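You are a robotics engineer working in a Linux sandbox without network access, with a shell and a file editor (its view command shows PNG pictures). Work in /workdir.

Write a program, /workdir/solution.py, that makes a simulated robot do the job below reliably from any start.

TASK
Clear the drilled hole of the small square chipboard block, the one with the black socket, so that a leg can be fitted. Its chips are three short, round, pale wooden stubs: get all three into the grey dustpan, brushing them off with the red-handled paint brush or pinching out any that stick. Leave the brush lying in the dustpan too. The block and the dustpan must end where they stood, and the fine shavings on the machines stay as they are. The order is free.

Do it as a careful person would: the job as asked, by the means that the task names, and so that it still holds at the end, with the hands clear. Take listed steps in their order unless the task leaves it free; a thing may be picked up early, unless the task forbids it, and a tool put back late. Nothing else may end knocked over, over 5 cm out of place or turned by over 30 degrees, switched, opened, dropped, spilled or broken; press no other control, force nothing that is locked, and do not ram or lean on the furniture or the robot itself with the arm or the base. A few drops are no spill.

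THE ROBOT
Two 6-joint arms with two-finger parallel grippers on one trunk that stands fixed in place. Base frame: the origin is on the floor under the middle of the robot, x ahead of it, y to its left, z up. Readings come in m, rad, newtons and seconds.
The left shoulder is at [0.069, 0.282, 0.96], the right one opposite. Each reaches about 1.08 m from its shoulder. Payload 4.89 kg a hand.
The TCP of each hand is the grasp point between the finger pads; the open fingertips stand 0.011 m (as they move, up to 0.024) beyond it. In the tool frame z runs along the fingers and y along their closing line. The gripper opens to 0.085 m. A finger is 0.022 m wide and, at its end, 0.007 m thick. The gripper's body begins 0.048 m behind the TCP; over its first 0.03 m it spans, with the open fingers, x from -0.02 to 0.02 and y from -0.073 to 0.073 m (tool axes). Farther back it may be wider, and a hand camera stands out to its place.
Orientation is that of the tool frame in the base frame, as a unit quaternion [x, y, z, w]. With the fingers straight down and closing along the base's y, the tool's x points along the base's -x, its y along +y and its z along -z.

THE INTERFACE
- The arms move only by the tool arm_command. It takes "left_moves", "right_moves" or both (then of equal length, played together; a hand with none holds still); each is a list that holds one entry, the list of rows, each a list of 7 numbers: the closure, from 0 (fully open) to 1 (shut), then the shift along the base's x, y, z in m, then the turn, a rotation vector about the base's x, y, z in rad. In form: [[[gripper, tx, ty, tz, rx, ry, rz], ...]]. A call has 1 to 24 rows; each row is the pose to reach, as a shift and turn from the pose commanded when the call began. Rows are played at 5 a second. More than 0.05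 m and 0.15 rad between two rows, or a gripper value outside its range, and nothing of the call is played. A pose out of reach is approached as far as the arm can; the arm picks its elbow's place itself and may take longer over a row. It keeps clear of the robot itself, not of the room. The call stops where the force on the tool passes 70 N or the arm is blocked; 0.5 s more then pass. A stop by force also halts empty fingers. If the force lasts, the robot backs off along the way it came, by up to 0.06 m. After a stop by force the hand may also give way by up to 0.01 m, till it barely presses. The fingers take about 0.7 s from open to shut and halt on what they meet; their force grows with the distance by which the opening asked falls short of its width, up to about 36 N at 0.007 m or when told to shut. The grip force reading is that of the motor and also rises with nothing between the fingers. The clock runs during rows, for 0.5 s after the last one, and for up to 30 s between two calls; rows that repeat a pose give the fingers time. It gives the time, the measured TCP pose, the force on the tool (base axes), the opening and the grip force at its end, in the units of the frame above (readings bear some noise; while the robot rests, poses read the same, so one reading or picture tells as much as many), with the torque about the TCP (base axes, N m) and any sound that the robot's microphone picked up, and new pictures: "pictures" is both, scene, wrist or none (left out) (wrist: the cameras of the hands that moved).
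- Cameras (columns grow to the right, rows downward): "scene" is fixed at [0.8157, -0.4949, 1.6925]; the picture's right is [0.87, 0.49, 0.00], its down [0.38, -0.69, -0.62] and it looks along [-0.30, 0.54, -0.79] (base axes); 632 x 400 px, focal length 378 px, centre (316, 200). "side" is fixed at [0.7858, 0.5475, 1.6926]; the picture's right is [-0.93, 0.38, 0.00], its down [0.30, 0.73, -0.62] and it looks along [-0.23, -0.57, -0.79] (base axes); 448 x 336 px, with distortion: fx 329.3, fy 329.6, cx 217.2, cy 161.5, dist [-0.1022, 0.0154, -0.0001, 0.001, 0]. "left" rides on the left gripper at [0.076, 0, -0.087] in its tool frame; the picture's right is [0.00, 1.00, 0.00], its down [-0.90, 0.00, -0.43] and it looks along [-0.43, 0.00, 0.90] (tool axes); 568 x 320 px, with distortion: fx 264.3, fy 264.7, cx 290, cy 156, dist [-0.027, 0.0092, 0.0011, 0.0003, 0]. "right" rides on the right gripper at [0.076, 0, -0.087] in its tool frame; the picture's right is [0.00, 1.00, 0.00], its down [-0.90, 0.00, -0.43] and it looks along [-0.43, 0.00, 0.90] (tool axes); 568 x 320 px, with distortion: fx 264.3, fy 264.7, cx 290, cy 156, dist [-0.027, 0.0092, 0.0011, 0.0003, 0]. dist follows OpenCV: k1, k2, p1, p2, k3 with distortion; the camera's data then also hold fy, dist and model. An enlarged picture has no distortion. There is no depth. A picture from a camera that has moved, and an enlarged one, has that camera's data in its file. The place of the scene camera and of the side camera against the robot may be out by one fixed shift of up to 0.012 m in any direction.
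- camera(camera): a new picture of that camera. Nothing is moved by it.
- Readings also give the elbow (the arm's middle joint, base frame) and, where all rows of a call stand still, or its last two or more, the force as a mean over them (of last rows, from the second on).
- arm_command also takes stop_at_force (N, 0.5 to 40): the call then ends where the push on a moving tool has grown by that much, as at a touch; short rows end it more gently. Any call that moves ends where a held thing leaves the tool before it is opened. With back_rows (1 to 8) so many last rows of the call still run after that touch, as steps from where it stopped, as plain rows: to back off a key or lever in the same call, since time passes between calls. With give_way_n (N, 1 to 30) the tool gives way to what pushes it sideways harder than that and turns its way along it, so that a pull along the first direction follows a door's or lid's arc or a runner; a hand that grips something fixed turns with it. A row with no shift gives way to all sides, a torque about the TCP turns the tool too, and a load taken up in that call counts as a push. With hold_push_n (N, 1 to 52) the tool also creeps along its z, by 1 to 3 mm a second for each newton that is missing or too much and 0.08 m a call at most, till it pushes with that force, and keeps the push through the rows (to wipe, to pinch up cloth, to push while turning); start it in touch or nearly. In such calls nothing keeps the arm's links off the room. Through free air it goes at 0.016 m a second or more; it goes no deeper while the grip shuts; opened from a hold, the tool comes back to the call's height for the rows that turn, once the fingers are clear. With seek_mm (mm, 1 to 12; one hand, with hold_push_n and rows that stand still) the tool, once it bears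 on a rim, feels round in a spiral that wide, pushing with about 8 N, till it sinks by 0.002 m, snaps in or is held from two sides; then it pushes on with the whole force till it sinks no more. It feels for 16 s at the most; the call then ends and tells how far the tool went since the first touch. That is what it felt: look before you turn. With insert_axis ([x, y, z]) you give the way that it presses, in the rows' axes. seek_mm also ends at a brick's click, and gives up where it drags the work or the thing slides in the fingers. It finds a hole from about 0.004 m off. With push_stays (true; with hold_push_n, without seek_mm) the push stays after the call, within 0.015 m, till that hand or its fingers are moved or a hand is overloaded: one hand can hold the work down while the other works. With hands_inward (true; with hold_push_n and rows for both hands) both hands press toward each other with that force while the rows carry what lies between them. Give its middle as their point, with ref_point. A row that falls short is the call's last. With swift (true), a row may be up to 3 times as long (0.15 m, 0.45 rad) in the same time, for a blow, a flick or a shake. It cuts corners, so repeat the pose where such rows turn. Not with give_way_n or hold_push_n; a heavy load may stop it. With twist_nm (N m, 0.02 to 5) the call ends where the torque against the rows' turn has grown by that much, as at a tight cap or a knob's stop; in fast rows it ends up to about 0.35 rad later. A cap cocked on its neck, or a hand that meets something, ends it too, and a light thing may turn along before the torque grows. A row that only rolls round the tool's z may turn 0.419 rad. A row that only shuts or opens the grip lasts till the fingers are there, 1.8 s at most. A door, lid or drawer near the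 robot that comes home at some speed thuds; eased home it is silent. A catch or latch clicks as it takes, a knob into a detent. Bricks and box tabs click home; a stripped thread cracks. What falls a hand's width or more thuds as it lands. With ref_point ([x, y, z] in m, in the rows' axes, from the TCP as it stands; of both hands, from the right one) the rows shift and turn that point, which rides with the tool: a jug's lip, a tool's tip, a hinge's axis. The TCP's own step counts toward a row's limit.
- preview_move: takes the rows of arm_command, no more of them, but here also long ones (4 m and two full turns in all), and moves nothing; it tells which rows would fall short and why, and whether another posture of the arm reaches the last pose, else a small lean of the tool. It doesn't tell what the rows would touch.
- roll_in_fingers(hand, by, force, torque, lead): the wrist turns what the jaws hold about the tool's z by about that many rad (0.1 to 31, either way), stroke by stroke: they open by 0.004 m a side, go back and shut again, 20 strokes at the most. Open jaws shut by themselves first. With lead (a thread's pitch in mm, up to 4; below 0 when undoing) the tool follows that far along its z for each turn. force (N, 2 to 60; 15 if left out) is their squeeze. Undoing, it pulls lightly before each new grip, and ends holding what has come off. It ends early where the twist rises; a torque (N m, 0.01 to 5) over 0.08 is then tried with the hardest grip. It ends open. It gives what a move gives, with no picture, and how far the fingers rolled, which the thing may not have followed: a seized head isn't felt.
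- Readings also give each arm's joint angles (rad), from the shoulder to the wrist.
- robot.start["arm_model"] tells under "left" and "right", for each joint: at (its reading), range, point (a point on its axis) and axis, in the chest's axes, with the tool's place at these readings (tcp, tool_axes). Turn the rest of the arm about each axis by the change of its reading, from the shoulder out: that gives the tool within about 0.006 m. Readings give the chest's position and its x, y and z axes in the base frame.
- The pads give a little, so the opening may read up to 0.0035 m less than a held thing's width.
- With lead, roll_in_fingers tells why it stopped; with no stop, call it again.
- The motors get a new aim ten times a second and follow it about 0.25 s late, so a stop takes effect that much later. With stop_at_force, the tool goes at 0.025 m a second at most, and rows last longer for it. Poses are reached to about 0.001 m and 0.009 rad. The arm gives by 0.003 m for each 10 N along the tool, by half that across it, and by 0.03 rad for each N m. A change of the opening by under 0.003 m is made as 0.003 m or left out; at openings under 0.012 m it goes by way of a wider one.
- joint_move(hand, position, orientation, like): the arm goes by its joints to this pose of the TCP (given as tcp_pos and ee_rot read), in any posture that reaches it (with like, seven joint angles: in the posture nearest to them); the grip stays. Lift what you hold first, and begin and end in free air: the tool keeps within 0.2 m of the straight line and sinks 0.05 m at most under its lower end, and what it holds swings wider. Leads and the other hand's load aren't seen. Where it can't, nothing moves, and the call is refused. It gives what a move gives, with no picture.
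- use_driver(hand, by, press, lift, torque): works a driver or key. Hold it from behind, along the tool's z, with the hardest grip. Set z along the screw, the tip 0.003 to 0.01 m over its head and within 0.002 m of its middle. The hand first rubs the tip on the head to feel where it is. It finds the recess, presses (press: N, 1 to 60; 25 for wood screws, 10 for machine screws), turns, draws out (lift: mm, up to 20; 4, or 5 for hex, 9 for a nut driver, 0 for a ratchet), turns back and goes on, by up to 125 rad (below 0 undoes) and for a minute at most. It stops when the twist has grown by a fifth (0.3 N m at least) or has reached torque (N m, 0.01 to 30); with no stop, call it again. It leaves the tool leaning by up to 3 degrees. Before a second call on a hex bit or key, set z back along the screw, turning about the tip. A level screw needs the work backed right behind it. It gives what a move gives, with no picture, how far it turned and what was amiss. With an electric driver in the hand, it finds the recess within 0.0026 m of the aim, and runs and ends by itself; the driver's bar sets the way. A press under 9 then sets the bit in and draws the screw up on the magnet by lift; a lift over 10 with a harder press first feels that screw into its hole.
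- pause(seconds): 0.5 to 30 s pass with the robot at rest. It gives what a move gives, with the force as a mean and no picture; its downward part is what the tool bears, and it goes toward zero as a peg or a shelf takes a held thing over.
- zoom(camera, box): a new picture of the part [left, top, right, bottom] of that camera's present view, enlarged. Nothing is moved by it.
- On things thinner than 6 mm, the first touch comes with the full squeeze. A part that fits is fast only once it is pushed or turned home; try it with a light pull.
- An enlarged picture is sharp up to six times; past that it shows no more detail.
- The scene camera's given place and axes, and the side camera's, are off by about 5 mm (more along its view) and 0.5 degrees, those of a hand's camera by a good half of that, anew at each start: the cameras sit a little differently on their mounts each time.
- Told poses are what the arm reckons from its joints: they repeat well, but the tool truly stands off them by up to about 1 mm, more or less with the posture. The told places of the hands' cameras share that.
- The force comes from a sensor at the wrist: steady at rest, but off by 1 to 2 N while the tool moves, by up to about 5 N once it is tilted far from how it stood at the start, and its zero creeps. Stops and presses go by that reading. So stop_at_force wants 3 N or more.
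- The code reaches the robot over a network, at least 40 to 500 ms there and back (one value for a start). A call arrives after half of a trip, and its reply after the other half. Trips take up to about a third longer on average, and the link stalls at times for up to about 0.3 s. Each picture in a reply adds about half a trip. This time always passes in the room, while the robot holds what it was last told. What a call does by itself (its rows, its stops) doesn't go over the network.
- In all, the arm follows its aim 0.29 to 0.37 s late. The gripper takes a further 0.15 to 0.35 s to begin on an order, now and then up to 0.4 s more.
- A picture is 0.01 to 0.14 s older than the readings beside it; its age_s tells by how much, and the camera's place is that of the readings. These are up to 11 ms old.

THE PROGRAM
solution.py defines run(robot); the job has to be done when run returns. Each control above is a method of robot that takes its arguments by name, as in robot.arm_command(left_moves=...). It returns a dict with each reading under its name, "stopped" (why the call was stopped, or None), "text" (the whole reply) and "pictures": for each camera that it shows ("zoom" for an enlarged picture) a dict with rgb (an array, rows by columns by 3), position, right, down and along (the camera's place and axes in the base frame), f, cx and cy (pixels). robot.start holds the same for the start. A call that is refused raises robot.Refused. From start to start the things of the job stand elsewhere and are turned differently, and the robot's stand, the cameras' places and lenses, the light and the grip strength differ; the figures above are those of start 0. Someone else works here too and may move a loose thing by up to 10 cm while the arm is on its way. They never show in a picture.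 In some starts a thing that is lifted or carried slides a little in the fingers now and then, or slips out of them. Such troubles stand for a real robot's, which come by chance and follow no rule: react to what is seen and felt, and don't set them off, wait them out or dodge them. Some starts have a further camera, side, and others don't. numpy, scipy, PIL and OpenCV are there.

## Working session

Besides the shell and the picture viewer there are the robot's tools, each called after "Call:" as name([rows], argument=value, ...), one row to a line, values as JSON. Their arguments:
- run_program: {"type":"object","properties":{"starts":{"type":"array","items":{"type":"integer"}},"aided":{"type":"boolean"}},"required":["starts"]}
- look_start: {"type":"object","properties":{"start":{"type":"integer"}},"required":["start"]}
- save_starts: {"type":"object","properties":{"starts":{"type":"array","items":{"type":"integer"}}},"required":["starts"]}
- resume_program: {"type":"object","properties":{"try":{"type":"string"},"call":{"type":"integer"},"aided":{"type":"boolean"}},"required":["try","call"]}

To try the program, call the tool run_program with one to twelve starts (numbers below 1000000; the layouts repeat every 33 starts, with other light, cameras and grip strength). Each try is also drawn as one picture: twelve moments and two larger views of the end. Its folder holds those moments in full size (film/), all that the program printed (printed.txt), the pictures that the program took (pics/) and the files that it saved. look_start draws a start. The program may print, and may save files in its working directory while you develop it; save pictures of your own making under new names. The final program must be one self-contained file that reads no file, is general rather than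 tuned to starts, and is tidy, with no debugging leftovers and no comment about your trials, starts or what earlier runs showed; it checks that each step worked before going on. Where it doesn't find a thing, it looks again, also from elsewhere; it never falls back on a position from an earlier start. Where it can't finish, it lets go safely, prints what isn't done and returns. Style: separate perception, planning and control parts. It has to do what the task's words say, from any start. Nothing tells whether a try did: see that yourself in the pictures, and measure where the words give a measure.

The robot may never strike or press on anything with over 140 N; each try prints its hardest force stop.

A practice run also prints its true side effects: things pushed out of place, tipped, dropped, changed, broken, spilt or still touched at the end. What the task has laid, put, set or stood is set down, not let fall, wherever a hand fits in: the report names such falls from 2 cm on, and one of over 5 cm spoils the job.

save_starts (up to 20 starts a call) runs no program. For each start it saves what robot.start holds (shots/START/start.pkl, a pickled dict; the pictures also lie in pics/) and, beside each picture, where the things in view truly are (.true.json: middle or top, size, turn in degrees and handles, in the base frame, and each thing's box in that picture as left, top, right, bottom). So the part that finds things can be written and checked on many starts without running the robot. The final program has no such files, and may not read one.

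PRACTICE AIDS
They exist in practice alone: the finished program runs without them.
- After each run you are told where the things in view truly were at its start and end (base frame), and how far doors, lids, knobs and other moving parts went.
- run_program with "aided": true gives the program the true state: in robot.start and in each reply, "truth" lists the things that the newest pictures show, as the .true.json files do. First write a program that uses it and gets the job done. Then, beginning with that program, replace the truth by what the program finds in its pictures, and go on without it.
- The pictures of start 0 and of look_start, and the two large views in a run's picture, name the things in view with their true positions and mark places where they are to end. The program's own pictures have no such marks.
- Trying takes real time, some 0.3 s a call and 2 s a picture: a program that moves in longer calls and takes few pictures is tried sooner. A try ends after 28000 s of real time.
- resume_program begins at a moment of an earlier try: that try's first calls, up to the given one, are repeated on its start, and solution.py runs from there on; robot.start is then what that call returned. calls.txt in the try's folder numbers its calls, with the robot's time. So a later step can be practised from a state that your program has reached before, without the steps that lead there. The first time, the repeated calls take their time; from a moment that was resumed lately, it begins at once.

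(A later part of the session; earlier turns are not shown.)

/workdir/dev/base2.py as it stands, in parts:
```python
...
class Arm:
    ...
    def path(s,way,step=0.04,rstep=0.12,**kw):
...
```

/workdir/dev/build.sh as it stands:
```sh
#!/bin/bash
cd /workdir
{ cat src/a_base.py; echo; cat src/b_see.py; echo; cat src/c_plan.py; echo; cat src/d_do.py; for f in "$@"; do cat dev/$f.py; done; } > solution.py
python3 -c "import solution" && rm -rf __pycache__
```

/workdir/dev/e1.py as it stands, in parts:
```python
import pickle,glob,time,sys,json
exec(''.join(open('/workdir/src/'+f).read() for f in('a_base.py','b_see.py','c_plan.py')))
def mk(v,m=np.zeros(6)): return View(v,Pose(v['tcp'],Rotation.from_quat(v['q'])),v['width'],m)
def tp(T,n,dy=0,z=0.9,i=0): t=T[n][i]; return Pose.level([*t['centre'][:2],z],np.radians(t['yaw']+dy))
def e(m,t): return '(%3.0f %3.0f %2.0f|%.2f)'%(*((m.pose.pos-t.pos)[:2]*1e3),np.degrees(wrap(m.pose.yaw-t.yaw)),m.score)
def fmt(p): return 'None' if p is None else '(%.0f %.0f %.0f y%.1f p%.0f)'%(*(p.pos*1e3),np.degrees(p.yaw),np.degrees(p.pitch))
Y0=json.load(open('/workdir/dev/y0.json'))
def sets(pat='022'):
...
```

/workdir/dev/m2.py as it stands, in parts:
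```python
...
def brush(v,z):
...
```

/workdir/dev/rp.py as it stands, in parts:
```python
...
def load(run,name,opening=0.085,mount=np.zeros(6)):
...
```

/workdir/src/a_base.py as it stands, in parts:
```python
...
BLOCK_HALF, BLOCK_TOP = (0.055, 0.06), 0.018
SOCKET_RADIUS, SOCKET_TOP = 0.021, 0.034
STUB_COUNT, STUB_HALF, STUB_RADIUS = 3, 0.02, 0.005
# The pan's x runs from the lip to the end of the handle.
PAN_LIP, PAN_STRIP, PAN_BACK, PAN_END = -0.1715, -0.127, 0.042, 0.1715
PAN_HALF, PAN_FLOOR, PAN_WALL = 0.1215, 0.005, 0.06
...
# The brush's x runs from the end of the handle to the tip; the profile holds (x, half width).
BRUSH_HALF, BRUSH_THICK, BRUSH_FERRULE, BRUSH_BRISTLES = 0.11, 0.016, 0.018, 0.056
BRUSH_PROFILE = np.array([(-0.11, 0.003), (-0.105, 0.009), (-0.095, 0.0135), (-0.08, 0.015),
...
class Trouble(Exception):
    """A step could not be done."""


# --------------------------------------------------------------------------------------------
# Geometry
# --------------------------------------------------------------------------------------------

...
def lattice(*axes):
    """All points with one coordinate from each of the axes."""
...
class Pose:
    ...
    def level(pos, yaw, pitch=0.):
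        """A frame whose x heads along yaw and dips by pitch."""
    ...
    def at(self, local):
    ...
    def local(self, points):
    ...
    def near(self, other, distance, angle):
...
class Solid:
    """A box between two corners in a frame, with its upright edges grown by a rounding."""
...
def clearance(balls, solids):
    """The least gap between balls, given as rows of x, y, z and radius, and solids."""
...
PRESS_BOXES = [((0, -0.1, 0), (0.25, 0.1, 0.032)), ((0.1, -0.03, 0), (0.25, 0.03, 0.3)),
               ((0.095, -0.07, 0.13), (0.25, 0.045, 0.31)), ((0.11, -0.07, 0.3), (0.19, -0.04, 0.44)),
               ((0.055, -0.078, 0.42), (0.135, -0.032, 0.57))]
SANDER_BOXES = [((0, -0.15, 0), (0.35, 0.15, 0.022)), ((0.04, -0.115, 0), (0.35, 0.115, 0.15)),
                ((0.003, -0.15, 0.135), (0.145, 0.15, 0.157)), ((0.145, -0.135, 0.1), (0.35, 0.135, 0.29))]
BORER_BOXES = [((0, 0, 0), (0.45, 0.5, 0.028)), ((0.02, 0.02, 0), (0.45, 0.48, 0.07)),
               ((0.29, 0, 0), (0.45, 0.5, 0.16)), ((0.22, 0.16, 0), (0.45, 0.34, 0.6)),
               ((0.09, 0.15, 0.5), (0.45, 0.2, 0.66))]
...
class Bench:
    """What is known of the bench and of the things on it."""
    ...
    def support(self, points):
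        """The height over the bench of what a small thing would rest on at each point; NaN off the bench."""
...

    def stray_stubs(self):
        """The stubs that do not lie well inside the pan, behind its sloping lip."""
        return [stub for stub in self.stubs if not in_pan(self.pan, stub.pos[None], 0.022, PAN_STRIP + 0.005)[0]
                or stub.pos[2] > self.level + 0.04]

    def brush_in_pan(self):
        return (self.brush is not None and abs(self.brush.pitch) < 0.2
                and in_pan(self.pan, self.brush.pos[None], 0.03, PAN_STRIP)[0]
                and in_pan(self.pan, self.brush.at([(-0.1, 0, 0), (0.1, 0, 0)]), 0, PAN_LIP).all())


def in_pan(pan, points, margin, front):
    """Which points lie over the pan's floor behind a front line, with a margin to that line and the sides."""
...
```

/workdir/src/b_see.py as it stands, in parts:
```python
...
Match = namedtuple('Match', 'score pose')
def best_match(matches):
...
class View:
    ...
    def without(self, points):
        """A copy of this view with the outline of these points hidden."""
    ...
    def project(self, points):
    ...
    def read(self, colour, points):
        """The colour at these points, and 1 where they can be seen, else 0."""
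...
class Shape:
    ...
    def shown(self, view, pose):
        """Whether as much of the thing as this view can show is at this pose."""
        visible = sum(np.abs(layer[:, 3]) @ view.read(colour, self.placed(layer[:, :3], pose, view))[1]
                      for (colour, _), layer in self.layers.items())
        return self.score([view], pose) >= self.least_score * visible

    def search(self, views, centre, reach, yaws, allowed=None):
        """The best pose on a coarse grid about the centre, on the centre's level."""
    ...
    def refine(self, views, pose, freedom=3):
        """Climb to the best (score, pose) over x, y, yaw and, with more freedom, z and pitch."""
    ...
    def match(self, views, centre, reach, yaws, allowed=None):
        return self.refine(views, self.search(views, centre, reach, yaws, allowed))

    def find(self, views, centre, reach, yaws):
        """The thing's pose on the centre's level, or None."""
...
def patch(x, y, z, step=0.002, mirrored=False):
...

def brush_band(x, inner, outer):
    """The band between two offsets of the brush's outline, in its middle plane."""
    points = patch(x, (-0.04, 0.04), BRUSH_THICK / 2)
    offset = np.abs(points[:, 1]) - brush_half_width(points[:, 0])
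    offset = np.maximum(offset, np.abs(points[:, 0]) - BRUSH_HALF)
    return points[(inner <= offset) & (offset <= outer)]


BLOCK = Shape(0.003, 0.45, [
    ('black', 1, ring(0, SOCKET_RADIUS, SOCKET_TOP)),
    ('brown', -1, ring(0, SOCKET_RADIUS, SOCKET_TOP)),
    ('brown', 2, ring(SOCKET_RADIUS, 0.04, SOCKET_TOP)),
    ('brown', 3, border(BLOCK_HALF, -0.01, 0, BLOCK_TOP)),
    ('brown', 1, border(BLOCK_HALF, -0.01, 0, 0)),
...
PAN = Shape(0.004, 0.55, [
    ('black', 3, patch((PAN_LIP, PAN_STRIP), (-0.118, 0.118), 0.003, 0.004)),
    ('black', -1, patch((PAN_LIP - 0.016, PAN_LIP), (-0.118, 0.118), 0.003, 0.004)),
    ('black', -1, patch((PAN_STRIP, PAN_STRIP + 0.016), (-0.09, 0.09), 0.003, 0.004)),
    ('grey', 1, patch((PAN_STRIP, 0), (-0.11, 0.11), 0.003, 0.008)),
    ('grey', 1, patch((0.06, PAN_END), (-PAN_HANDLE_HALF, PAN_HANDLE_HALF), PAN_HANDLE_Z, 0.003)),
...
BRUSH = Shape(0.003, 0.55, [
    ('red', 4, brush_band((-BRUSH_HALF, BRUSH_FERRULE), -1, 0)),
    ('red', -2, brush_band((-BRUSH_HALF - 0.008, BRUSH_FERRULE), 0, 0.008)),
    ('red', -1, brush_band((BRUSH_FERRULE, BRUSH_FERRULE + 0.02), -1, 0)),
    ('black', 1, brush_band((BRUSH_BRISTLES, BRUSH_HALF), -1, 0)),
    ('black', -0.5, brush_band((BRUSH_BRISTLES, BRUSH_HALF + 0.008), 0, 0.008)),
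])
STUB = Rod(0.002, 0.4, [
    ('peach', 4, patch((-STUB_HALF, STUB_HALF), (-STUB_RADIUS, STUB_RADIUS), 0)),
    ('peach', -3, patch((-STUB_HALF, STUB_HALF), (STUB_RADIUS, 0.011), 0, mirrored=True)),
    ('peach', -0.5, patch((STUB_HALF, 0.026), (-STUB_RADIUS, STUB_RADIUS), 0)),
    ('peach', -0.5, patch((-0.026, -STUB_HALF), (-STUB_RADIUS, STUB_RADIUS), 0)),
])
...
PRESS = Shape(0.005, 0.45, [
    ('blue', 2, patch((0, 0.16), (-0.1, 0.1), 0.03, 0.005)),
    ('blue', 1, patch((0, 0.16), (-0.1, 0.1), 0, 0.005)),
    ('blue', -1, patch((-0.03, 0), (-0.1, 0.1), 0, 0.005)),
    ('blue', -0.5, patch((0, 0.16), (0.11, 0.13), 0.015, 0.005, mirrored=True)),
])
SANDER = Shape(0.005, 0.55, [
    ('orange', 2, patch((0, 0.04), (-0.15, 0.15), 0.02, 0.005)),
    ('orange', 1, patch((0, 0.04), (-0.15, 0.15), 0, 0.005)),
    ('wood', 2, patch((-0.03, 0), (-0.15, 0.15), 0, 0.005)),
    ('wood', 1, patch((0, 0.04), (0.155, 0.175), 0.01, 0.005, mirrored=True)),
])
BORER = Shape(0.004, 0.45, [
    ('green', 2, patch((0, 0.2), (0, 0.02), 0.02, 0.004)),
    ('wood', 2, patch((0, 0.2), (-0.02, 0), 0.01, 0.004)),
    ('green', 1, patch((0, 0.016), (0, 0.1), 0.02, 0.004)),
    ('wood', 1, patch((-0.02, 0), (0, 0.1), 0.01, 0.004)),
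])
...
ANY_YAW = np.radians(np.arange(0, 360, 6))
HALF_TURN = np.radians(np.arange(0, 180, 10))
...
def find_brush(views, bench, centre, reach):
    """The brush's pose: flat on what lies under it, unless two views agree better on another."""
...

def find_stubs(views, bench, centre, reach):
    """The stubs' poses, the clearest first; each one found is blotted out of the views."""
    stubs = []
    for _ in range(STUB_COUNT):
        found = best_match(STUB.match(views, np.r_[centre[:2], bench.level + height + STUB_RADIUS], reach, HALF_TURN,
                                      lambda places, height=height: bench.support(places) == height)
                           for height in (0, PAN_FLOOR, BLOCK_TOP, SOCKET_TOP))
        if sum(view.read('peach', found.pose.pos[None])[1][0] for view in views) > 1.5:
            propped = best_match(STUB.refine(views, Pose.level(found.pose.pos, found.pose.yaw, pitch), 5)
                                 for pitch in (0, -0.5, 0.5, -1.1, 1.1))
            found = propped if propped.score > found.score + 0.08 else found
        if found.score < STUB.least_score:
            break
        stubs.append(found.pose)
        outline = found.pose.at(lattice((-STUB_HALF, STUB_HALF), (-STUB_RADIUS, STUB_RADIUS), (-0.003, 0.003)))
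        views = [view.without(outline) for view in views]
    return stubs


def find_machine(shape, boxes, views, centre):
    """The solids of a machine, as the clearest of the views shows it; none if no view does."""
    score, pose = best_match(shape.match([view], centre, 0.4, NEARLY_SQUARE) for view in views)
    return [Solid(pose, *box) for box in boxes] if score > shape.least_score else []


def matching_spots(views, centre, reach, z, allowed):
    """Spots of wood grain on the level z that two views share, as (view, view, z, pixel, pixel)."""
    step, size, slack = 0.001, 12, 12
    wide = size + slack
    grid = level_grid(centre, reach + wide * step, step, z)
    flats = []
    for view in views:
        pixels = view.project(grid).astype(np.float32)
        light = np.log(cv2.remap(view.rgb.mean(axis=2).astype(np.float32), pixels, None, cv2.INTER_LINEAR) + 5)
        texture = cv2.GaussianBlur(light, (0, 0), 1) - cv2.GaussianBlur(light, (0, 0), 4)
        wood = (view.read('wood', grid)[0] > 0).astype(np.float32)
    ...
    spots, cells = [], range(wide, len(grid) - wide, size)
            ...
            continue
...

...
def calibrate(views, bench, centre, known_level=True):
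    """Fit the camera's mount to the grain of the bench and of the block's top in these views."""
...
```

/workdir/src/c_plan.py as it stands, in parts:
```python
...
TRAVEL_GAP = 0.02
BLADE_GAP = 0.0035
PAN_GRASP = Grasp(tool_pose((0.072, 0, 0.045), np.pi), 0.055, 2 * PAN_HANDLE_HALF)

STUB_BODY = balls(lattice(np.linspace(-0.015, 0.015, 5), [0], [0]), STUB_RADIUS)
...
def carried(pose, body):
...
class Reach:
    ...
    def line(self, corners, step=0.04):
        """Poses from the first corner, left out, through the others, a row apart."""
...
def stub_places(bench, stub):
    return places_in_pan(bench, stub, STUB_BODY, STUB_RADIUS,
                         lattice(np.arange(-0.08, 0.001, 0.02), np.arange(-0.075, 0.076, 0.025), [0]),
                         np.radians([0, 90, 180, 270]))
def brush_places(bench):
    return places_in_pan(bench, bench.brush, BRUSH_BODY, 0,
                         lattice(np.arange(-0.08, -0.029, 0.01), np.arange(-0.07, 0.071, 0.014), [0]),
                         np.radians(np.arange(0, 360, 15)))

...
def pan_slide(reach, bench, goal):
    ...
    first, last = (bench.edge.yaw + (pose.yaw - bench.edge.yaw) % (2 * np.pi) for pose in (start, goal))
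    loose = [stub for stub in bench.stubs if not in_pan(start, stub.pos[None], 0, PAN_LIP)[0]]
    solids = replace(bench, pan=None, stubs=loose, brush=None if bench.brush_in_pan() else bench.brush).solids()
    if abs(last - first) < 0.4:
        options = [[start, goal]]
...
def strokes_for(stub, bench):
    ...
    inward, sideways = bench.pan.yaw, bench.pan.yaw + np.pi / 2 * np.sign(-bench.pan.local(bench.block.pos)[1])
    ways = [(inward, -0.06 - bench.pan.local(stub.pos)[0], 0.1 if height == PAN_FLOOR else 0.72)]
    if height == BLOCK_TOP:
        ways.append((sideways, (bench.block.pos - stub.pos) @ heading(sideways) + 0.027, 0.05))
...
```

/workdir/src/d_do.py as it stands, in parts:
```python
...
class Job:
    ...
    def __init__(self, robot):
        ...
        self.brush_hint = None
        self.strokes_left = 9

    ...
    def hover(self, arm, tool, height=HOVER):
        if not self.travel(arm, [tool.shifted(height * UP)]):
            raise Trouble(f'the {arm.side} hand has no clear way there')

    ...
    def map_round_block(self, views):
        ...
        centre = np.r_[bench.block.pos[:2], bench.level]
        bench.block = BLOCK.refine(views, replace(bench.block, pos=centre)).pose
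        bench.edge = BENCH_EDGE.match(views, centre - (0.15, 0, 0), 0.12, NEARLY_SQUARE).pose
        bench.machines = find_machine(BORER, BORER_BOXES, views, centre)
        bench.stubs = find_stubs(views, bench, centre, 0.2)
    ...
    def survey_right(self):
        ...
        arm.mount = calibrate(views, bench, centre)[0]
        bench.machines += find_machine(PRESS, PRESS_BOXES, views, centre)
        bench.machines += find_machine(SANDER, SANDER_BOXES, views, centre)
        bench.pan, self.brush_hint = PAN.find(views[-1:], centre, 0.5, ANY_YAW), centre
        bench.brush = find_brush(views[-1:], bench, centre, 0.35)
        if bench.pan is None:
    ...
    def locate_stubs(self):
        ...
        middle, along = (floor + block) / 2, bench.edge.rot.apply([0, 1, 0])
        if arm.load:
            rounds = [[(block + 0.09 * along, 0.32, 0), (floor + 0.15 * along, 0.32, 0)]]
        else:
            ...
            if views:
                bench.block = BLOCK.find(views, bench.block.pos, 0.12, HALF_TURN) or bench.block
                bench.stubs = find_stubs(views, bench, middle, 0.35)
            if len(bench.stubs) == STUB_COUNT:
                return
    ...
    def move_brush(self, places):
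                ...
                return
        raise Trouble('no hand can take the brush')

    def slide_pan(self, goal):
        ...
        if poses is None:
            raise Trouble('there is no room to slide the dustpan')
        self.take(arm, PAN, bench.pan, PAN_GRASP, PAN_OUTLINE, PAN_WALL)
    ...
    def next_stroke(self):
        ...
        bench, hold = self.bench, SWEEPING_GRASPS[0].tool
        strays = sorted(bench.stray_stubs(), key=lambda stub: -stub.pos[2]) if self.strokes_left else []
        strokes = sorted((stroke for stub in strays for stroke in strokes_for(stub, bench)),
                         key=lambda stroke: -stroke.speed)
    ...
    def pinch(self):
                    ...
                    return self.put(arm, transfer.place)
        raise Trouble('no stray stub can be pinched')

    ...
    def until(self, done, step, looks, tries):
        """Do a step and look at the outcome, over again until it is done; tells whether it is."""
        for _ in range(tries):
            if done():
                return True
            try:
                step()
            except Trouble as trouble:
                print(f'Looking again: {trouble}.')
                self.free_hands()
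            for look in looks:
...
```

```bash
cd /workdir; cat > dev/e2.py <<'E'
import sys; sys.path.insert(0,'dev')
from e1 import *
for s,d in sets():
    T=d['truth']; m=[v for v in d['views'] if v['tag']=='stub'][0]['mount']
    L=[mk(v,m) for v in d['views'] if v['tag']=='SL'][-3:]; C=[mk(v,m) for v in d['views'] if v['tag']=='stub']; P=[mk(v,m) for v in d['views'] if v['tag']=='pan']
    b=tp(T,'block',90,d['level']); b2=tp(T,'block',0,d['level']); pn=tp(T,'dustpan',180,d['level'])
    print(s,'block',e(BLOCK.refine(L,b),b),e(BLOCK.refine(L,b2),b2),'single',*[e(BLOCK.refine([v],b),b) for v in L+C+P],'pan',e(PAN.refine(P,pn),pn))
    ss=[Pose.level(t['centre'],np.pi/2) for t in T['dowel']]; ss.sort(key=lambda p:tuple(p.pos))
    print('     stubs',*[e(STUB.refine(L,p),p) for p in ss],' close',*[e(STUB.refine(C,p),p) for p in ss], 'far',*[e(STUB.refine(P,p),p) for p in ss])
E
python3 dev/e2.py; python3 - <<'E'
import json
print([t for t in json.load(open('/workdir/shots/24/pics/000_scene.true.json')) if 'block' in t['name'] or 'brush' in t['name']] if 0 else open('/workdir/shots/24/pics/000_scene.true.json').read().replace('\n','').replace('  ','')[:1500])
E
```

```text
0 block (  0   1  2|0.64) (  2   0 -2|0.59) single (  1   2 -0|0.64) (  0   1  2|0.65) (  0  -0  2|0.66) (  1   1 -0|0.68) ( -1   6  0|0.48) pan (  1   1 -0|0.83)
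     stubs ( -1  -0 -0|0.80) (  0  -2 -0|0.81) (  0   1  0|0.86)  close ( -0  -0  0|0.91) (  1  -3  2|0.91) (  1   1  1|0.93) far (  1   4  1|0.84) (  1   2  1|0.83) (  2   3  2|0.84)
13 block (  1  -0 -0|0.66) (  1  -1 -4|0.58) single (  1   2  0|0.62) (  1  -0 -0|0.70) (  1  -2  0|0.72) (  1  -1 -1|0.67) ( -2  -5 -3|0.56) pan ( -0   1 -0|0.87)
     stubs ( -1  -2 -1|0.61) ( -1  -2  0|0.70) ( -1  -1  1|0.80)  close ( -1  -1  0|0.66) ( -0  -3  1|0.76) (  0  -1  0|0.85) far ( -1  -1  1|0.68) ( -2   0  3|0.68) ( -2  -1  2|0.77)
17 block (  2  -1 -0|0.67) (  1  -2 -5|0.59) single (  2   1 -1|0.66) (  1  -1 -1|0.70) (  1  -3  2|0.69) (  2  -0 -0|0.72) ( -0  -6  1|0.52) pan ( -0   0 -0|0.82)
     stubs ( -1  -1 -0|0.83) ( -0  -2  0|0.84) ( -0  -1  1|0.88)  close ( -1  -1 -0|0.96) (  0  -3  1|0.91) (  0  -1  0|0.94) far (  0  -2 -0|0.86) ( -0  -2  0|0.91) (  0  -2  2|0.84)
2 block (  1   0 -1|0.68) (  1  -1  2|0.59) single (  1   2 -1|0.65) ( -0   0 -2|0.70) (  1  -2 -0|0.72) (  0   1 -1|0.68) ( -5  -7  0|0.53) pan (  1   1 -0|0.83)
     stubs ( -1  -1  0|0.80) ( -1  -2  1|0.80) ( -1  -1  0|0.87)  close ( -1   0  0|0.90) ( -1  -2  0|0.86) ( -1  -0 -1|0.92) far (  0  -1  1|0.80) ( -0  -2  2|0.83) (  1  -2  4|0.84)
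24 block ( -0  -1 -0|0.65) (  0  -3 -2|0.60) single ( -0   0 -0|0.65) ( -0  -1 -0|0.66) ( -1  -2  2|0.65) ( -1  -0  0|0.67) (  0   3 -9|0.51) pan ( -1  -0 -1|0.79)
     stubs ( -2  -0 -0|0.85) ( -1  -3 -0|0.84) ( -1   0  0|0.88)  close ( -3  -0  0|0.91) ( -2  -3  1|0.92) ( -1   0  1|0.93) far ( -0   4  0|0.87) ( -0   4  1|0.89) (  0   4  1|0.79)
27 block (  1  -0 -0|0.68) (  0  -2  2|0.58) single (  1   1 -1|0.67) ( -0  -0 -1|0.69) (  1  -3  0|0.74) (  0  -0  0|0.70) ( -3  -4  0|0.57) pan (  1   0  0|0.82)
     stubs ( -1  -1  0|0.71) ( -1  -3  0|0.74) ( -1  -1  1|0.86)  close ( -1  -1  0|0.79) ( -0  -3 -0|0.81) ( -0  -1  1|0.89) far ( -1  -1  4|0.70) ( -1  -1  1|0.81) ( -1  -2  1|0.80)
4 block (  1   0 -1|0.68) (  1  -1 -0|0.60) single (  1   1 -1|0.65) (  0   0 -1|0.71) (  1  -2 -0|0.72) (  0   0 -0|0.69) ( -1  -2 -0|0.53) pan (  0   1 -0|0.86)
     stubs ( -2  -1 -0|0.76) ( -1  -3  0|0.78) ( -1  -1  0|0.88)  close ( -2  -1  0|0.87) ( -1  -3 -1|0.85) ( -1  -0  0|0.93) far (  1   2  1|0.80) (  1   2 -0|0.81) (  1   2  0|0.83)
5 block (  2   0 -0|0.65) (  2  -1 -0|0.58) single (  1   1 -0|0.61) (  2   0 -0|0.68) (  2  -2  0|0.70) (  2   0  0|0.66) ( -1  -2  3|0.53) pan (  1   0  0|0.81)
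     stubs ( -1  -1 -0|0.67) ( -0  -2  1|0.77) (  0   0  0|0.82)  close ( -1   0 -1|0.76) (  0  -4  1|0.84) (  1  -0  1|0.86) far ( -0   0  2|0.68) ( -0   1  0|0.77) (  0   1  1|0.82)
{"time_s": 0.0, "things": [{"name": "wooden dowel", "centre": [0.72, 0.316, 0.939], "size": [0.04, 0.01, 0.01], "yaw": -90.0, "tilt": 0, "foot_top_z": [0.934, 0.944], "box": [391, 155, 398, 165]}, {"name": "dustpan", "top": [0.67, 0.006, 0.905], "size": [0.143, 0.202], "yaw": -90.0}, {"name": "wooden dowel", "centre": [0.72, 0.276, 0.923], "size": [0.04, 0.01, 0.01], "yaw": -90.0, "tilt": 0, "foot_top_z": [0.918, 0.928], "box": [386, 166, 393, 176]}, {"name": "wooden dowel", "centre": [0.68, 0.316, 0.923], "size": [0.04, 0.01, 0.01], "yaw": -90.0, "tilt": 0, "foot_top_z": [0.918, 0.928], "box": [380, 154, 387, 164]}, {"name": "oil brush", "centre": [0.68, -0.219, 0.908], "size": [0.22, 0.051, 0.017], "yaw": -17.0, "tilt": 0, "foot_top_z": [0.9, 0.917], "handles": [[0.618, -0.2, 0.908]], "box": [281, 262, 345, 319]}, {"name": "dustpan", "centre": [0.67, 0.044, 0.932], "size": [0.343, 0.245, 0.064], "yaw": -90.0, "tilt": 0, "foot_top_z": [0.9, 0.964], "handles": [[0.67, 0.163, 0.949]], "box": [285, 172, 389, 279]}, {"name": "pine filler strip", "centre": [0.615, -0.404, 0.909], "size": [0.16, 0.04, 0.018], "yaw": -93.0, "tilt": 0, "foot_top_z": [0.9, 0.918], "box": [233, 305, 279, 363]}, {"name": "leg socket", "centre": [0.72, 0.316, 0.925], "moves": "slides", "axis": [0.0, 0.0, -1.0], "now": 0.0, "shut_open": [0.0, 0.012], "box": [388, 156, 401, 167]}, {"name": "leg block", "centre": [0.72, 0.316, 0.909], "size": [0.12, 0.11, 0.018], "yaw": -90.0, "tilt": 0, "foot_top_z": [0.9
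```

```bash
cd /workdir; cat > dev/e3.py <<'E'
import sys; sys.path.insert(0,'dev')
from e1 import *
for s,d in sets():
    T=d['truth']; ml=[v for v in d['views'] if v['tag']=='stub'][0]['mount']
    R=[mk(v) for v in d['views'] if v['tag']=='SR']; b=tp(T,'block',90,d['level']); y0=Y0[str(s%33)] if isinstance(Y0,dict) else Y0[s%33]
    bench=Bench(d['level'],block=b); c=np.array([b.pos[0]+0.01,-0.282,d['level']])
    m,_=calibrate(R,bench,c)
    out=[]
    for sh,t in((PRESS,(b.pos[0]+0.08,y0)),(SANDER,(b.pos[0]+0.005,y0-0.42))):
        t=Pose.level((*t,d['level']),0)
        out+=[e(sh.refine([v],sh.search([v],c,0.4,[0]),2),t) for v in R]+['all',e(sh.refine(R,sh.search(R,c,0.4,[0]),2),t),'|']
    print(s,*out)
    br,pn=tp(T,'brush',0,d['level']),tp(T,'dustpan',180,d['level'])
    print('     pan',e(PAN.match(R[-1:],c,0.5,ANY_YAW),pn),e(PAN.match(R,c,0.5,ANY_YAW),pn),'brush',e(BRUSH.match(R[-1:],c,0.35,ANY_YAW),br),e(BRUSH.match(R,c,0.35,ANY_YAW),br), round(np.degrees(br.yaw)))
E
python3 dev/e3.py
```

```text
0 ( -1   3  0|0.91) (  1   0  0|0.92) ( -2  -0  0|0.61) all (  1   0  0|0.94) | (-11  23  0|0.24) ( -8   3  0|0.45) ( -3  -4  0|0.95) all ( -3  -4  0|0.88) |
     pan ( -1   3  0|0.71) (  1   2  0|0.71) brush ( -2   1  0|0.85) ( -2   0 -0|0.85) 3
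13 (  6   1  0|0.88) (  1  -2  0|0.76) ( -0  -2  0|0.57) all (  5  -2  0|0.93) | ( -1  -2  0|0.61) ( -1  -6  0|0.92) ( -1  -5  0|0.92) all ( -1  -6  0|0.91) |
     pan (  3   0  0|0.68) (  0   0  0|0.69) brush ( 10  -3 -0|0.83) (  9  -2 -0|0.83) 172
17 ( -0  -3  0|0.91) (  3  -1  0|0.93) ( -7  -3  0|0.53) all (  2  -3  0|0.93) | (-11   4  0|0.33) ( -2   8  0|0.54) ( -2  -0  0|0.93) all ( -2  -1  0|0.85) |
     pan (  1  -1  0|0.73) (  2  -1 -0|0.72) brush (  0  -1 -0|0.84) (  0  -1 -0|0.69) 2
2 (  1  -4  0|0.91) ( -1  -0  0|0.70) (  2  -1  0|0.62) all (  2  -1  0|0.91) | ( -3   1  0|0.45) ( -3   1  0|0.90) ( -3   1  0|0.88) all ( -3   1  0|0.89) |
     pan (  1   1  0|0.86) ( -0   1 -0|0.87) brush (  4  -2 -1|0.75) (  4  -2 -1|0.77) 165
24 ( -1   3  0|0.88) (  2   1  0|0.88) (  4  -0  0|0.52) all (  2   1  0|0.94) | ( -4  -1  0|0.40) ( -3   3  0|0.41) ( -2  -6  0|0.92) all ( -3  -5  0|0.91) |
     pan ( -2   2  0|0.71) ( -3   2  0|0.71) brush ( -3   1  0|0.84) ( -3   1  0|0.84) -17
27 ( -2  -2  0|0.89) (  2  -1  0|0.87) (  1  -2  0|0.63) all (  2  -3  0|0.92) | (-18 -10  0|0.16) ( -9  -5  0|0.36) ( -3  -4  0|0.90) all ( -4  -4  0|0.83) |
     pan (  0   1  0|0.84) (  0   1  0|0.85) brush (  5  -1 -1|0.88) (  4  -1 -1|0.88) -175
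4 ( -2  -1  0|0.90) ( -0   1  0|0.88) ( -1  -0  0|0.60) all ( -0  -1  0|0.93) | ( -9   7  0|0.24) ( -8   3  0|0.44) ( -3   0  0|0.93) all ( -3   0  0|0.88) |
     pan ( -2   0  0|0.85) ( -2   0  0|0.86) brush (  5  -1  1|0.81) (  4  -0 -0|0.85) 176
5 (  5  -2  0|0.88) (  2   1  0|0.93) ( -2  -1  0|0.48) all (  2  -2  0|0.92) | ( -3  -3  0|0.67) ( -3  -4  0|0.52) ( -3  -5  0|0.90) all ( -3  -3  0|0.89) |
     pan ( -1   1 -0|0.72) ( -0   1  0|0.70) brush (  5   2 -0|0.80) (  5   1  0|0.82) -164
```

```bash
cd /workdir; cat > dev/e4.py <<'E'
import sys; sys.path.insert(0,'dev')
from e1 import *
D=[]
for s,d in sets():
    T=d['truth']; R=[mk(v) for v in d['views'] if v['tag']=='SR']; b=tp(T,'block',90,d['level'])
    m,_=calibrate(R,Bench(d['level'],block=b),np.array([b.pos[0]+0.01,-0.282,d['level']]))
    D.append((s,R,[mk(v,m) for v in d['views'] if v['tag']=='brush'],tp(T,'brush',0,d['level'])))
pickle.dump([(s,br) for s,_,_,br in D],open('/tmp/x.pkl','wb')) if 0 else 0
ims=[]
for s,R,C,br in D:
    for v in (C or R[-1:])[:1]:
        g=br.at(lattice(np.arange(-0.125,0.125,0.0005),np.arange(-0.035,0.035,0.0005),[0.008])).reshape(500,140,3)
        im=cv2.remap(v.rgb[:,:,::-1].copy(),v.project(g).astype(np.float32),None,cv2.INTER_CUBIC).transpose(1,0,2).copy()
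        for x in(-0.11,BRUSH_FERRULE,BRUSH_BRISTLES,0.11): cv2.line(im,(int((x+0.125)/0.0005),0),(int((x+0.125)/0.0005),139),(0,255,0),1)
        cv2.putText(im,'%d %.0f %d'%(s,np.degrees(br.yaw),len(C)),(3,14),0,0.45,(0,255,255),1); ims.append(im)
cv2.imwrite('/tmp/m.png',np.vstack([np.hstack(ims[i:i+2]) for i in range(0,8,2)]))
E
python3 dev/e4.py
```

```text
(no output)
```

View /tmp/m.png

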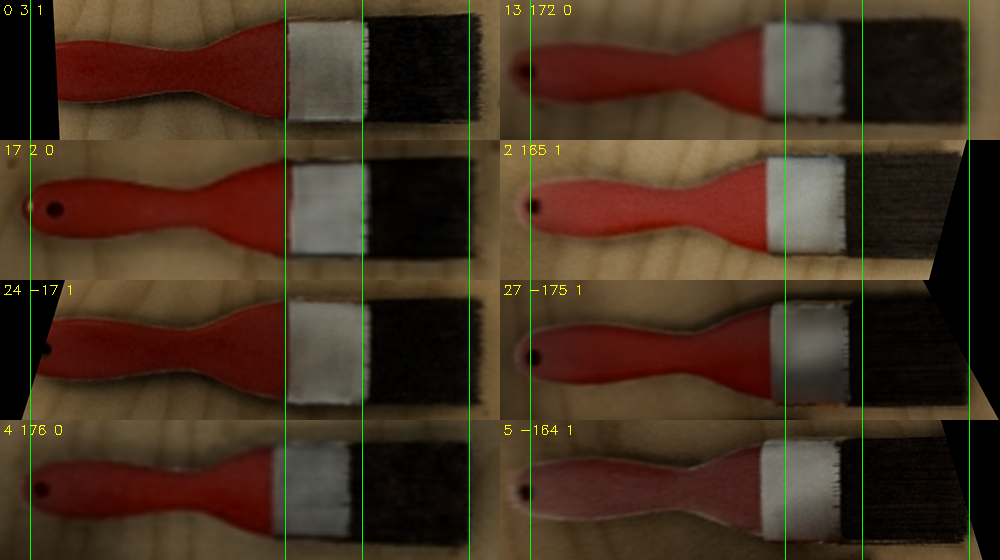

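```bash
cd /workdir; python3 - <<'E'
def sub(f,*pairs):
    s=open(f).read()
    for a,b in pairs:
        assert s.count(a)==1,(f,a,s.count(a))
        s=s.replace(a,b)
    open(f,'w').write(s)
open('dev/sub.py','w').write('''def sub(f,*pairs):
    f='/workdir/src/'+f; s=open(f).read()
    for a,b in pairs:
        assert s.count(a)==1,(f,a,s.count(a))
        s=s.replace(a,b)
    open(f,'w').write(s)
def between(f,a,b,new):
    f='/workdir/src/'+f; s=open(f).read(); assert s.count(a)==1,(a,s.count(a)); i=s.index(a); j=s.index(b,i) if b else len(s)
    open(f,'w').write(s[:i]+new+s[j:])
''')
E
python3 - <<'E'
import sys; sys.path.insert(0,'/workdir/dev')
from sub import *
sub('a_base.py',("0.11, 0.016, 0.018, 0.056","0.11, 0.016, 0.015, 0.054"),
 ('''    """A step could not be done."""
''','''    """A step could not be done."""


class NoWay(Trouble):
    """No plan was found for a step."""
'''),
 ("PAN_LIP, PAN_STRIP, PAN_BACK, PAN_END = -0.1715, -0.127, 0.042, 0.1715","PAN_LIP, PAN_STRIP, PAN_BACK, PAN_END = -0.1715, -0.127, 0.042, 0.1715"),
)
between('a_base.py',"    def stray_stubs(self):","    def brush_in_pan",'''    def stray_stubs(self, front=PAN_STRIP + 0.005):
        """The stubs that do not lie on the pan's floor behind a line, by default the end of its sloping lip."""
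        return [stub for stub in self.stubs
                if not in_pan(self.pan, stub.pos[None], 0.022, front)[0] or stub.pos[2] > self.level + 0.04]

''')
sub('b_see.py',
('''def brush_band(x, inner, outer):
    """The band between two offsets of the brush's outline, in its middle plane."""
    points = patch(x, (-0.04, 0.04), BRUSH_THICK / 2)''','''def brush_band(x, inner, outer, z=0.65 * BRUSH_THICK):
    """The band between two offsets of the brush's outline."""
    points = patch(x, (-0.04, 0.04), z)'''),
('''    ('red', 4, brush_band((-BRUSH_HALF, BRUSH_FERRULE), -1, 0)),
    ('red', -2, brush_band((-BRUSH_HALF - 0.008, BRUSH_FERRULE), 0, 0.008)),
    ('red', -1, brush_band((BRUSH_FERRULE, BRUSH_FERRULE + 0.02), -1, 0)),
    ('black', 1, brush_band((BRUSH_BRISTLES, BRUSH_HALF), -1, 0)),
''','''    ('red', 3, brush_band((-BRUSH_HALF, 0), -1, 0)),
    ('red', -2, brush_band((-BRUSH_HALF - 0.008, BRUSH_FERRULE), 0, 0.008)),
    ('red', 1, brush_band((0, BRUSH_FERRULE), -1, -0.004, BRUSH_THICK)),
    ('red', -1, brush_band((BRUSH_FERRULE, 2 * BRUSH_FERRULE), -1, -0.004, BRUSH_THICK)),
    ('black', 1, brush_band((BRUSH_BRISTLES, BRUSH_HALF), -1, 0)),
'''),
('''        return self.refine(views, self.search(views, centre, reach, yaws, allowed))
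''','''        """The best (score, pose) about the centre; a pose where the thing is not allowed scores less."""
        score, pose = self.refine(views, self.search(views, centre, reach, yaws, allowed), 3 if len(yaws) > 1 else 2)
        return Match(score - (0.2 if allowed and not allowed(pose.pos[None])[0] else 0), pose)
'''),
('''        """Whether as much of the thing as this view can show is at this pose."""''','''        """Whether what this view can show of the thing is at this pose."""'''),
)
between('b_see.py',"def find_stubs","def matching_spots",'''def find_stubs(views, bench, centre, reach):
    """The stubs' poses, the clearest first; each one found is blotted out of the views."""
    stubs = []
    for _ in range(STUB_COUNT):
        found = best_match(STUB.match(views, np.r_[centre[:2], bench.level + height + STUB_RADIUS], reach, HALF_TURN,
                                      lambda places, height=height: bench.support(places) == height)
                           for height in (0, PAN_FLOOR, BLOCK_TOP, SOCKET_TOP))
        if sum(view.read('peach', found.pose.pos[None])[1][0] for view in views) > 1.5:
            for pitch in (0, -0.5, 0.5, -1.1, 1.1):
                score, pose = STUB.refine(views, Pose.level(found.pose.pos, found.pose.yaw, pitch), 5)
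                if score - 0.08 > found.score and pose.pos[2] - STUB_HALF * abs(np.sin(pose.pitch)) > bench.level:
                    found = Match(score - 0.08, pose)
        if found.score < STUB.least_score:
            break
        stubs.append(found.pose)
        outline = found.pose.at(lattice((-STUB_HALF, STUB_HALF), (-STUB_RADIUS, STUB_RADIUS), (-0.003, 0.003)))
        views = [view.without(outline) for view in views]
    return stubs


def find_block(views, bench):
    """The block's pose: the known one, unless the views clearly show it elsewhere."""
    found = BLOCK.match(views, bench.block.pos, 0.12, HALF_TURN)
    moved = found.score > max(BLOCK.least_score, BLOCK.score(views, bench.block) + 0.08)
    return found.pose if moved else bench.block


def find_machine(shape, boxes, views, bench, centre):
    """The solids of a machine that stands square to the bench's edge; none if the views do not show it."""
    pose = shape.find(views, centre, 0.4, [bench.edge.yaw])
    return [Solid(pose, *box) for box in boxes] if pose else []


''')
sub('c_plan.py',
('''    loose = [stub for stub in bench.stubs if not in_pan(start, stub.pos[None], 0, PAN_LIP)[0]]
    solids = replace(bench, pan=None, stubs=loose, brush=None if bench.brush_in_pan() else bench.brush).solids()
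''','''    solids = replace(bench, pan=None, stubs=[], brush=None if bench.brush_in_pan() else bench.brush).solids()
'''),
('''    ways = [(inward, -0.06 - bench.pan.local(stub.pos)[0], 0.1 if height == PAN_FLOOR else 0.72)]
''','''    ways = [(inward, STROKE_END - bench.pan.local(stub.pos)[0], 0.1 if height == PAN_FLOOR else 0.72)]
'''),
("BLADE_GAP = 0.0035\n","BLADE_GAP = 0.0035\nSTROKE_END = -0.04\n"),
)
sub('d_do.py',
('''        bench.block = BLOCK.refine(views, replace(bench.block, pos=centre)).pose
''','''        bench.block = best_match(BLOCK.refine(views, Pose.level(centre, bench.block.yaw + turn))
                                 for turn in (0, np.pi / 2)).pose
'''),
("find_machine(BORER, BORER_BOXES, views, centre)","find_machine(BORER, BORER_BOXES, views, bench, centre)"),
("find_machine(PRESS, PRESS_BOXES, views, centre)","find_machine(PRESS, PRESS_BOXES, views, bench, centre)"),
("find_machine(SANDER, SANDER_BOXES, views, centre)","find_machine(SANDER, SANDER_BOXES, views, bench, centre)"),
("PAN.find(views[-1:], centre, 0.5, ANY_YAW)","PAN.find(views, centre, 0.5, ANY_YAW)"),
("find_brush(views[-1:], bench, centre, 0.35)","find_brush(views, bench, centre, 0.35)"),
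('''                bench.block = BLOCK.find(views, bench.block.pos, 0.12, HALF_TURN) or bench.block
                bench.stubs = find_stubs(views, bench, middle, 0.35)
''','''                bench.block = find_block(views, bench)
                seen = find_stubs(views, bench, middle, 0.35)
                hidden = [stub for stub in covered if not any(stub.near(other, 0.03, np.pi) for other in seen)]
                bench.stubs = (seen + hidden)[:STUB_COUNT]
'''),
('''        if arm.load:
            rounds =''','''        covered = [stub for stub in bench.stubs if bench.brush and clearance(
            carried(stub, STUB_BODY), replace(bench, pan=None, stubs=[], block=None).solids()) < 0.004]
        if arm.load:
            rounds ='''),
('''        strays = sorted(bench.stray_stubs(), key=lambda stub: -stub.pos[2]) if self.strokes_left else []
''','''        strays = bench.stray_stubs(STROKE_END - 0.04) if self.strokes_left else []
        strays.sort(key=lambda stub: (-round(stub.pos[2], 2), bench.pan.local(stub.pos)[0]))
'''),
("raise Trouble('no hand can take the brush')","raise NoWay('no hand can take the brush')"),
("raise Trouble('there is no room to slide the dustpan')","raise NoWay('there is no room to slide the dustpan')"),
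("raise Trouble('no stray stub can be pinched')","raise NoWay('no stray stub can be pinched')"),
("raise Trouble(f'the {arm.side} hand has no clear way there')","raise NoWay(f'the {arm.side} hand has no clear way there')"),
('''        for _ in range(tries):
            if done():
                return True
            try:
                step()
            except Trouble as trouble:
                print(f'Looking again: {trouble}.')
''','''        dead_ends = 0
        for _ in range(tries):
            if done() or dead_ends > 1:
                break
            try:
                step()
            except Trouble as trouble:
                print(f'Looking again: {trouble}.')
                dead_ends += isinstance(trouble, NoWay)
'''),
("self.strokes_left = 9","self.strokes_left = 12"),
)
E
python3 dev/e3.py | grep pan | cut -c40-
```

```text
0.71) brush ( -1   1  0|0.85) ( -1  -0 -0|0.85) 3
0.69) brush (  5  -2 -0|0.87) (  4  -2 -0|0.87) 172
0.72) brush ( -1  -1 -0|0.84) ( -1  -1  0|0.71) 2
0.87) brush ( -1  -1 -0|0.82) ( -1  -1 -0|0.83) 165
0.71) brush ( -2  -0  0|0.84) ( -2  -0  0|0.84) -17
0.85) brush (  1  -1 -1|0.88) (  1  -1 -1|0.87) -175
0.86) brush ( -0  -0 -0|0.85) ( -0  -0 -0|0.86) 176
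0.70) brush (  1   0  0|0.82) (  1   0  0|0.83) -164
```

```bash
cd /workdir; python3 - <<'E'
import sys; sys.path.insert(0,'/workdir/dev')
from sub import *
sub('a_base.py',('''    def brush_in_pan(self):''','''    def covered_stubs(self):
        """The stubs that the brush has been laid over."""
        return [stub for stub in self.stubs
                if self.brush and (np.abs(self.brush.local(stub.pos)[:2]) < (BRUSH_HALF + 0.01, 0.035)).all()]

    def brush_in_pan(self):'''),
("in_pan(self.pan, self.brush.pos[None], 0.03, PAN_STRIP)[0]","in_pan(self.pan, self.brush.pos[None], 0.027, PAN_STRIP)[0]"))
sub('c_plan.py',("STROKE_END = -0.04\n","STROKE_END = -0.035\n"),
("np.arange(-0.08, -0.029, 0.01)","np.arange(-0.088, -0.03, 0.011)"),
("np.radians(np.arange(0, 360, 15)))","np.radians(np.arange(0, 360, 10)))"),
("np.arange(-0.08, 0.001, 0.02)","np.arange(-0.08, 0.011, 0.015)"))
sub('d_do.py',('''        covered = [stub for stub in bench.stubs if bench.brush and clearance(
            carried(stub, STUB_BODY), replace(bench, pan=None, stubs=[], block=None).solids()) < 0.004]
''','''        covered = bench.covered_stubs()
'''),("STROKE_END - 0.04)","STROKE_END - 0.027)"))
E
dev/build.sh dbg
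```

```text
(no output)
```

Call:
run_program(starts=[24], aided=true)

```text
start 24: the program ran to its end; ended at 352 s after 161 calls; force stops 0; side effects: none; picture: runs/023_start24/film.png
truly, at the start (base frame, m): wooden dowel middle [0.72, 0.316, 0.939], turned -90.0 degrees; dustpan top [0.67, 0.006, 0.905], turned -90.0 degrees; wooden dowel middle [0.72, 0.276, 0.923], turned -90.0 degrees; wooden dowel middle [0.68, 0.316, 0.923], turned -90.0 degrees; oil brush middle [0.68, -0.219, 0.908], turned -17.0 degrees; dustpan middle [0.67, 0.044, 0.932], turned -90.0 degrees; pine filler strip middle [0.615, -0.404, 0.909], turned -93.0 degrees; leg socket middle [0.72, 0.316, 0.925], slid to 0.0 (shut 0.0, open 0.012); leg block middle [0.72, 0.316, 0.909], turned -90.0 degrees; arbor press ram middle [0.93, -0.1, 1.102], slid to -0.0 (shut 0.0, open 0.068); arbor press lever middle [0.911, -0.154, 1.315], turned to -0.0 degrees (shut 0.0, open 70.0)
truly, at the end (base frame, m): wooden dowel middle [0.644, 0.037, 0.908], turned 44.0 degrees; dustpan top [0.667, 0.005, 0.905], turned -91.0 degrees; wooden dowel middle [0.666, 0.034, 0.908], turned 84.0 degrees; wooden dowel middle [0.691, 0.02, 0.909], turned 4.0 degrees; oil brush middle [0.673, -0.045, 0.913], turned 157.0 degrees; pine filler strip middle [0.615, -0.404, 0.909], turned -93.0 degrees; leg socket middle [0.72, 0.316, 0.925], slid to 0.0 (shut 0.0, open 0.012); leg block middle [0.72, 0.316, 0.909], turned -90.0 degrees
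truly, parts that move: leg socket slides from 0 (shut) to 12 (open) mm: 0 at the start, 0 to 0 on the way, 0 at the end; arbor press ram slides from 0 (shut) to 68 (open) mm: -0 at the start, -0 to -0 on the way, -0 at the end; arbor press lever turns from 0 (shut) to 70 (open) degrees: -0 at the start, -0 to -0 on the way, -0 at the end; hinge borer switch turns from 0 (shut) to 50 (open) degrees: -0 at the start, -0 to -0 on the way, -0 at the end; hinge borer lever turns from 0 (shut) to 45 (open) degrees: -0 at the start, -0 to -0 on the way, -0 at the end; cup bit turns from 0 (shut) to 360 (open) degrees: 0 at the start, 0 to 0 on the way, 0 at the end; hinge borer head slides from 0 (shut) to 75 (open) mm: -0 at the start, -0 to -0 on the way, -0 at the end; sanding disc turns from 0 (shut) to 360 (open) degrees: 0 at the start, 0 to 0 on the way, 0 at the end
0 p-0) T(685 78 932 y89 t0)
   shown 0.72 of 0.87
#58 t128 c0 take left at [-48.  -0.  26.] open 0.048 w 0.0217 got 0.0240
#66 t146 c0 make_stroke face 90 [-1. 75. 37.] -> [  -1. -202.   37.] v0.72
#70 t152 c2 locate_stubs (678 314 923 y90 p-0) (719 270 923 y90 p-0) (704 135 910 y57 p-0)
        T(706 138 909 y-122 t45) (720 276 923 y-90 t0) (680 316 923 y-90 t0)
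#76 t167 c0 make_stroke face 90 [-50.  54.  21.] -> [ -50. -202.   21.] v0.72
#80 t173 c3 locate_stubs (719 271 923 y90 p-0) (667 149 910 y60 p-0) (704 134 910 y57 p-0)
        T(706 138 909 y-122 t45) (720 276 923 y-90 t0) (669 152 909 y-119 t134)
#86 t190 c0 make_stroke face 90 [ -53. -110.    8.] -> [ -53. -202.    8.] v0.10
#90 t196 c3 locate_stubs (719 269 923 y90 p-0) (704 134 910 y58 p-0) (661 96 910 y3 p-0)
        T(706 138 909 y-122 t45) (720 276 923 y-90 t0) (663 100 909 y-175 t134)
#96 t213 c0 make_stroke face 90 [ -16. -126.    8.] -> [ -16. -202.    8.] v0.10
#100 t219 c3 locate_stubs (719 270 923 y91 p-0) (702 93 910 y19 p-0) (660 96 910 y3 p-0)
        T(704 97 909 y-163 t45) (720 276 923 y-90 t0) (663 100 909 y-175 t134)
#106 t234 c0 make_stroke face -180 [ 21. -51.  21.] -> [-27. -51.  21.] v0.05
#110 t238 c2 locate_stubs (683 272 923 y91 p-0) (702 93 910 y19 p-0) (660 96 910 y3 p-0)
        T(704 97 909 y-163 t45) (685 276 923 y-89 t5) (663 100 909 y-175 t134)
#116 t253 c0 make_stroke face 90 [-50.  32.  21.] -> [ -50. -202.   21.] v0.72
#120 t259 c3 locate_stubs (688 138 910 y91 p-0) (702 94 910 y18 p-0) (661 96 910 y2 p-0)
        T(704 97 908 y-163 t45) (690 142 909 y-89 t90) (663 100 909 y-175 t134)
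#126 t276 c0 make_stroke face 90 [ -32. -119.    8.] -> [ -32. -202.    8.] v0.10
#130 t282 c3 locate_stubs (709 81 910 y47 p-0) (685 80 910 y85 p-0) (660 96 910 y1 p-0)
        T(709 83 908 y-135 t45) (687 86 908 y-96 t90) (662 100 909 y-176 t134)
#134 t295 c0 put (684 166 905 y-30 p-0)
#139 t303 c1 locate_brush (680 166 916 y-29 p2) T(685 167 913 y-29 t2)
#143 t306 c3 locate_stubs (706 84 915 y49 p-5) (683 87 917 y82 p-0) (659 100 914 y4 p-1)
        T(709 83 908 y-135 t45) (687 86 908 y-96 t90) (662 100 909 y-176 t134)
   shown 0.62 of 0.41
#148 t320 c0 take left at [72.  0. 45.] open 0.055 w 0.0216 got 0.0216
#156 t343 c0 locate_pan (669 43 900 y89 p-0) T(668 43 932 y-91 t0)
#160 t348 c2 locate_stubs (691 21 910 y4 p-0) (641 37 910 y45 p-0) (664 34 910 y82 p-0)
        T(644 37 908 y44 t45) (666 34 908 y84 t90) (691 20 909 y4 t134)
The stubs and the brush lie in the dustpan.
```

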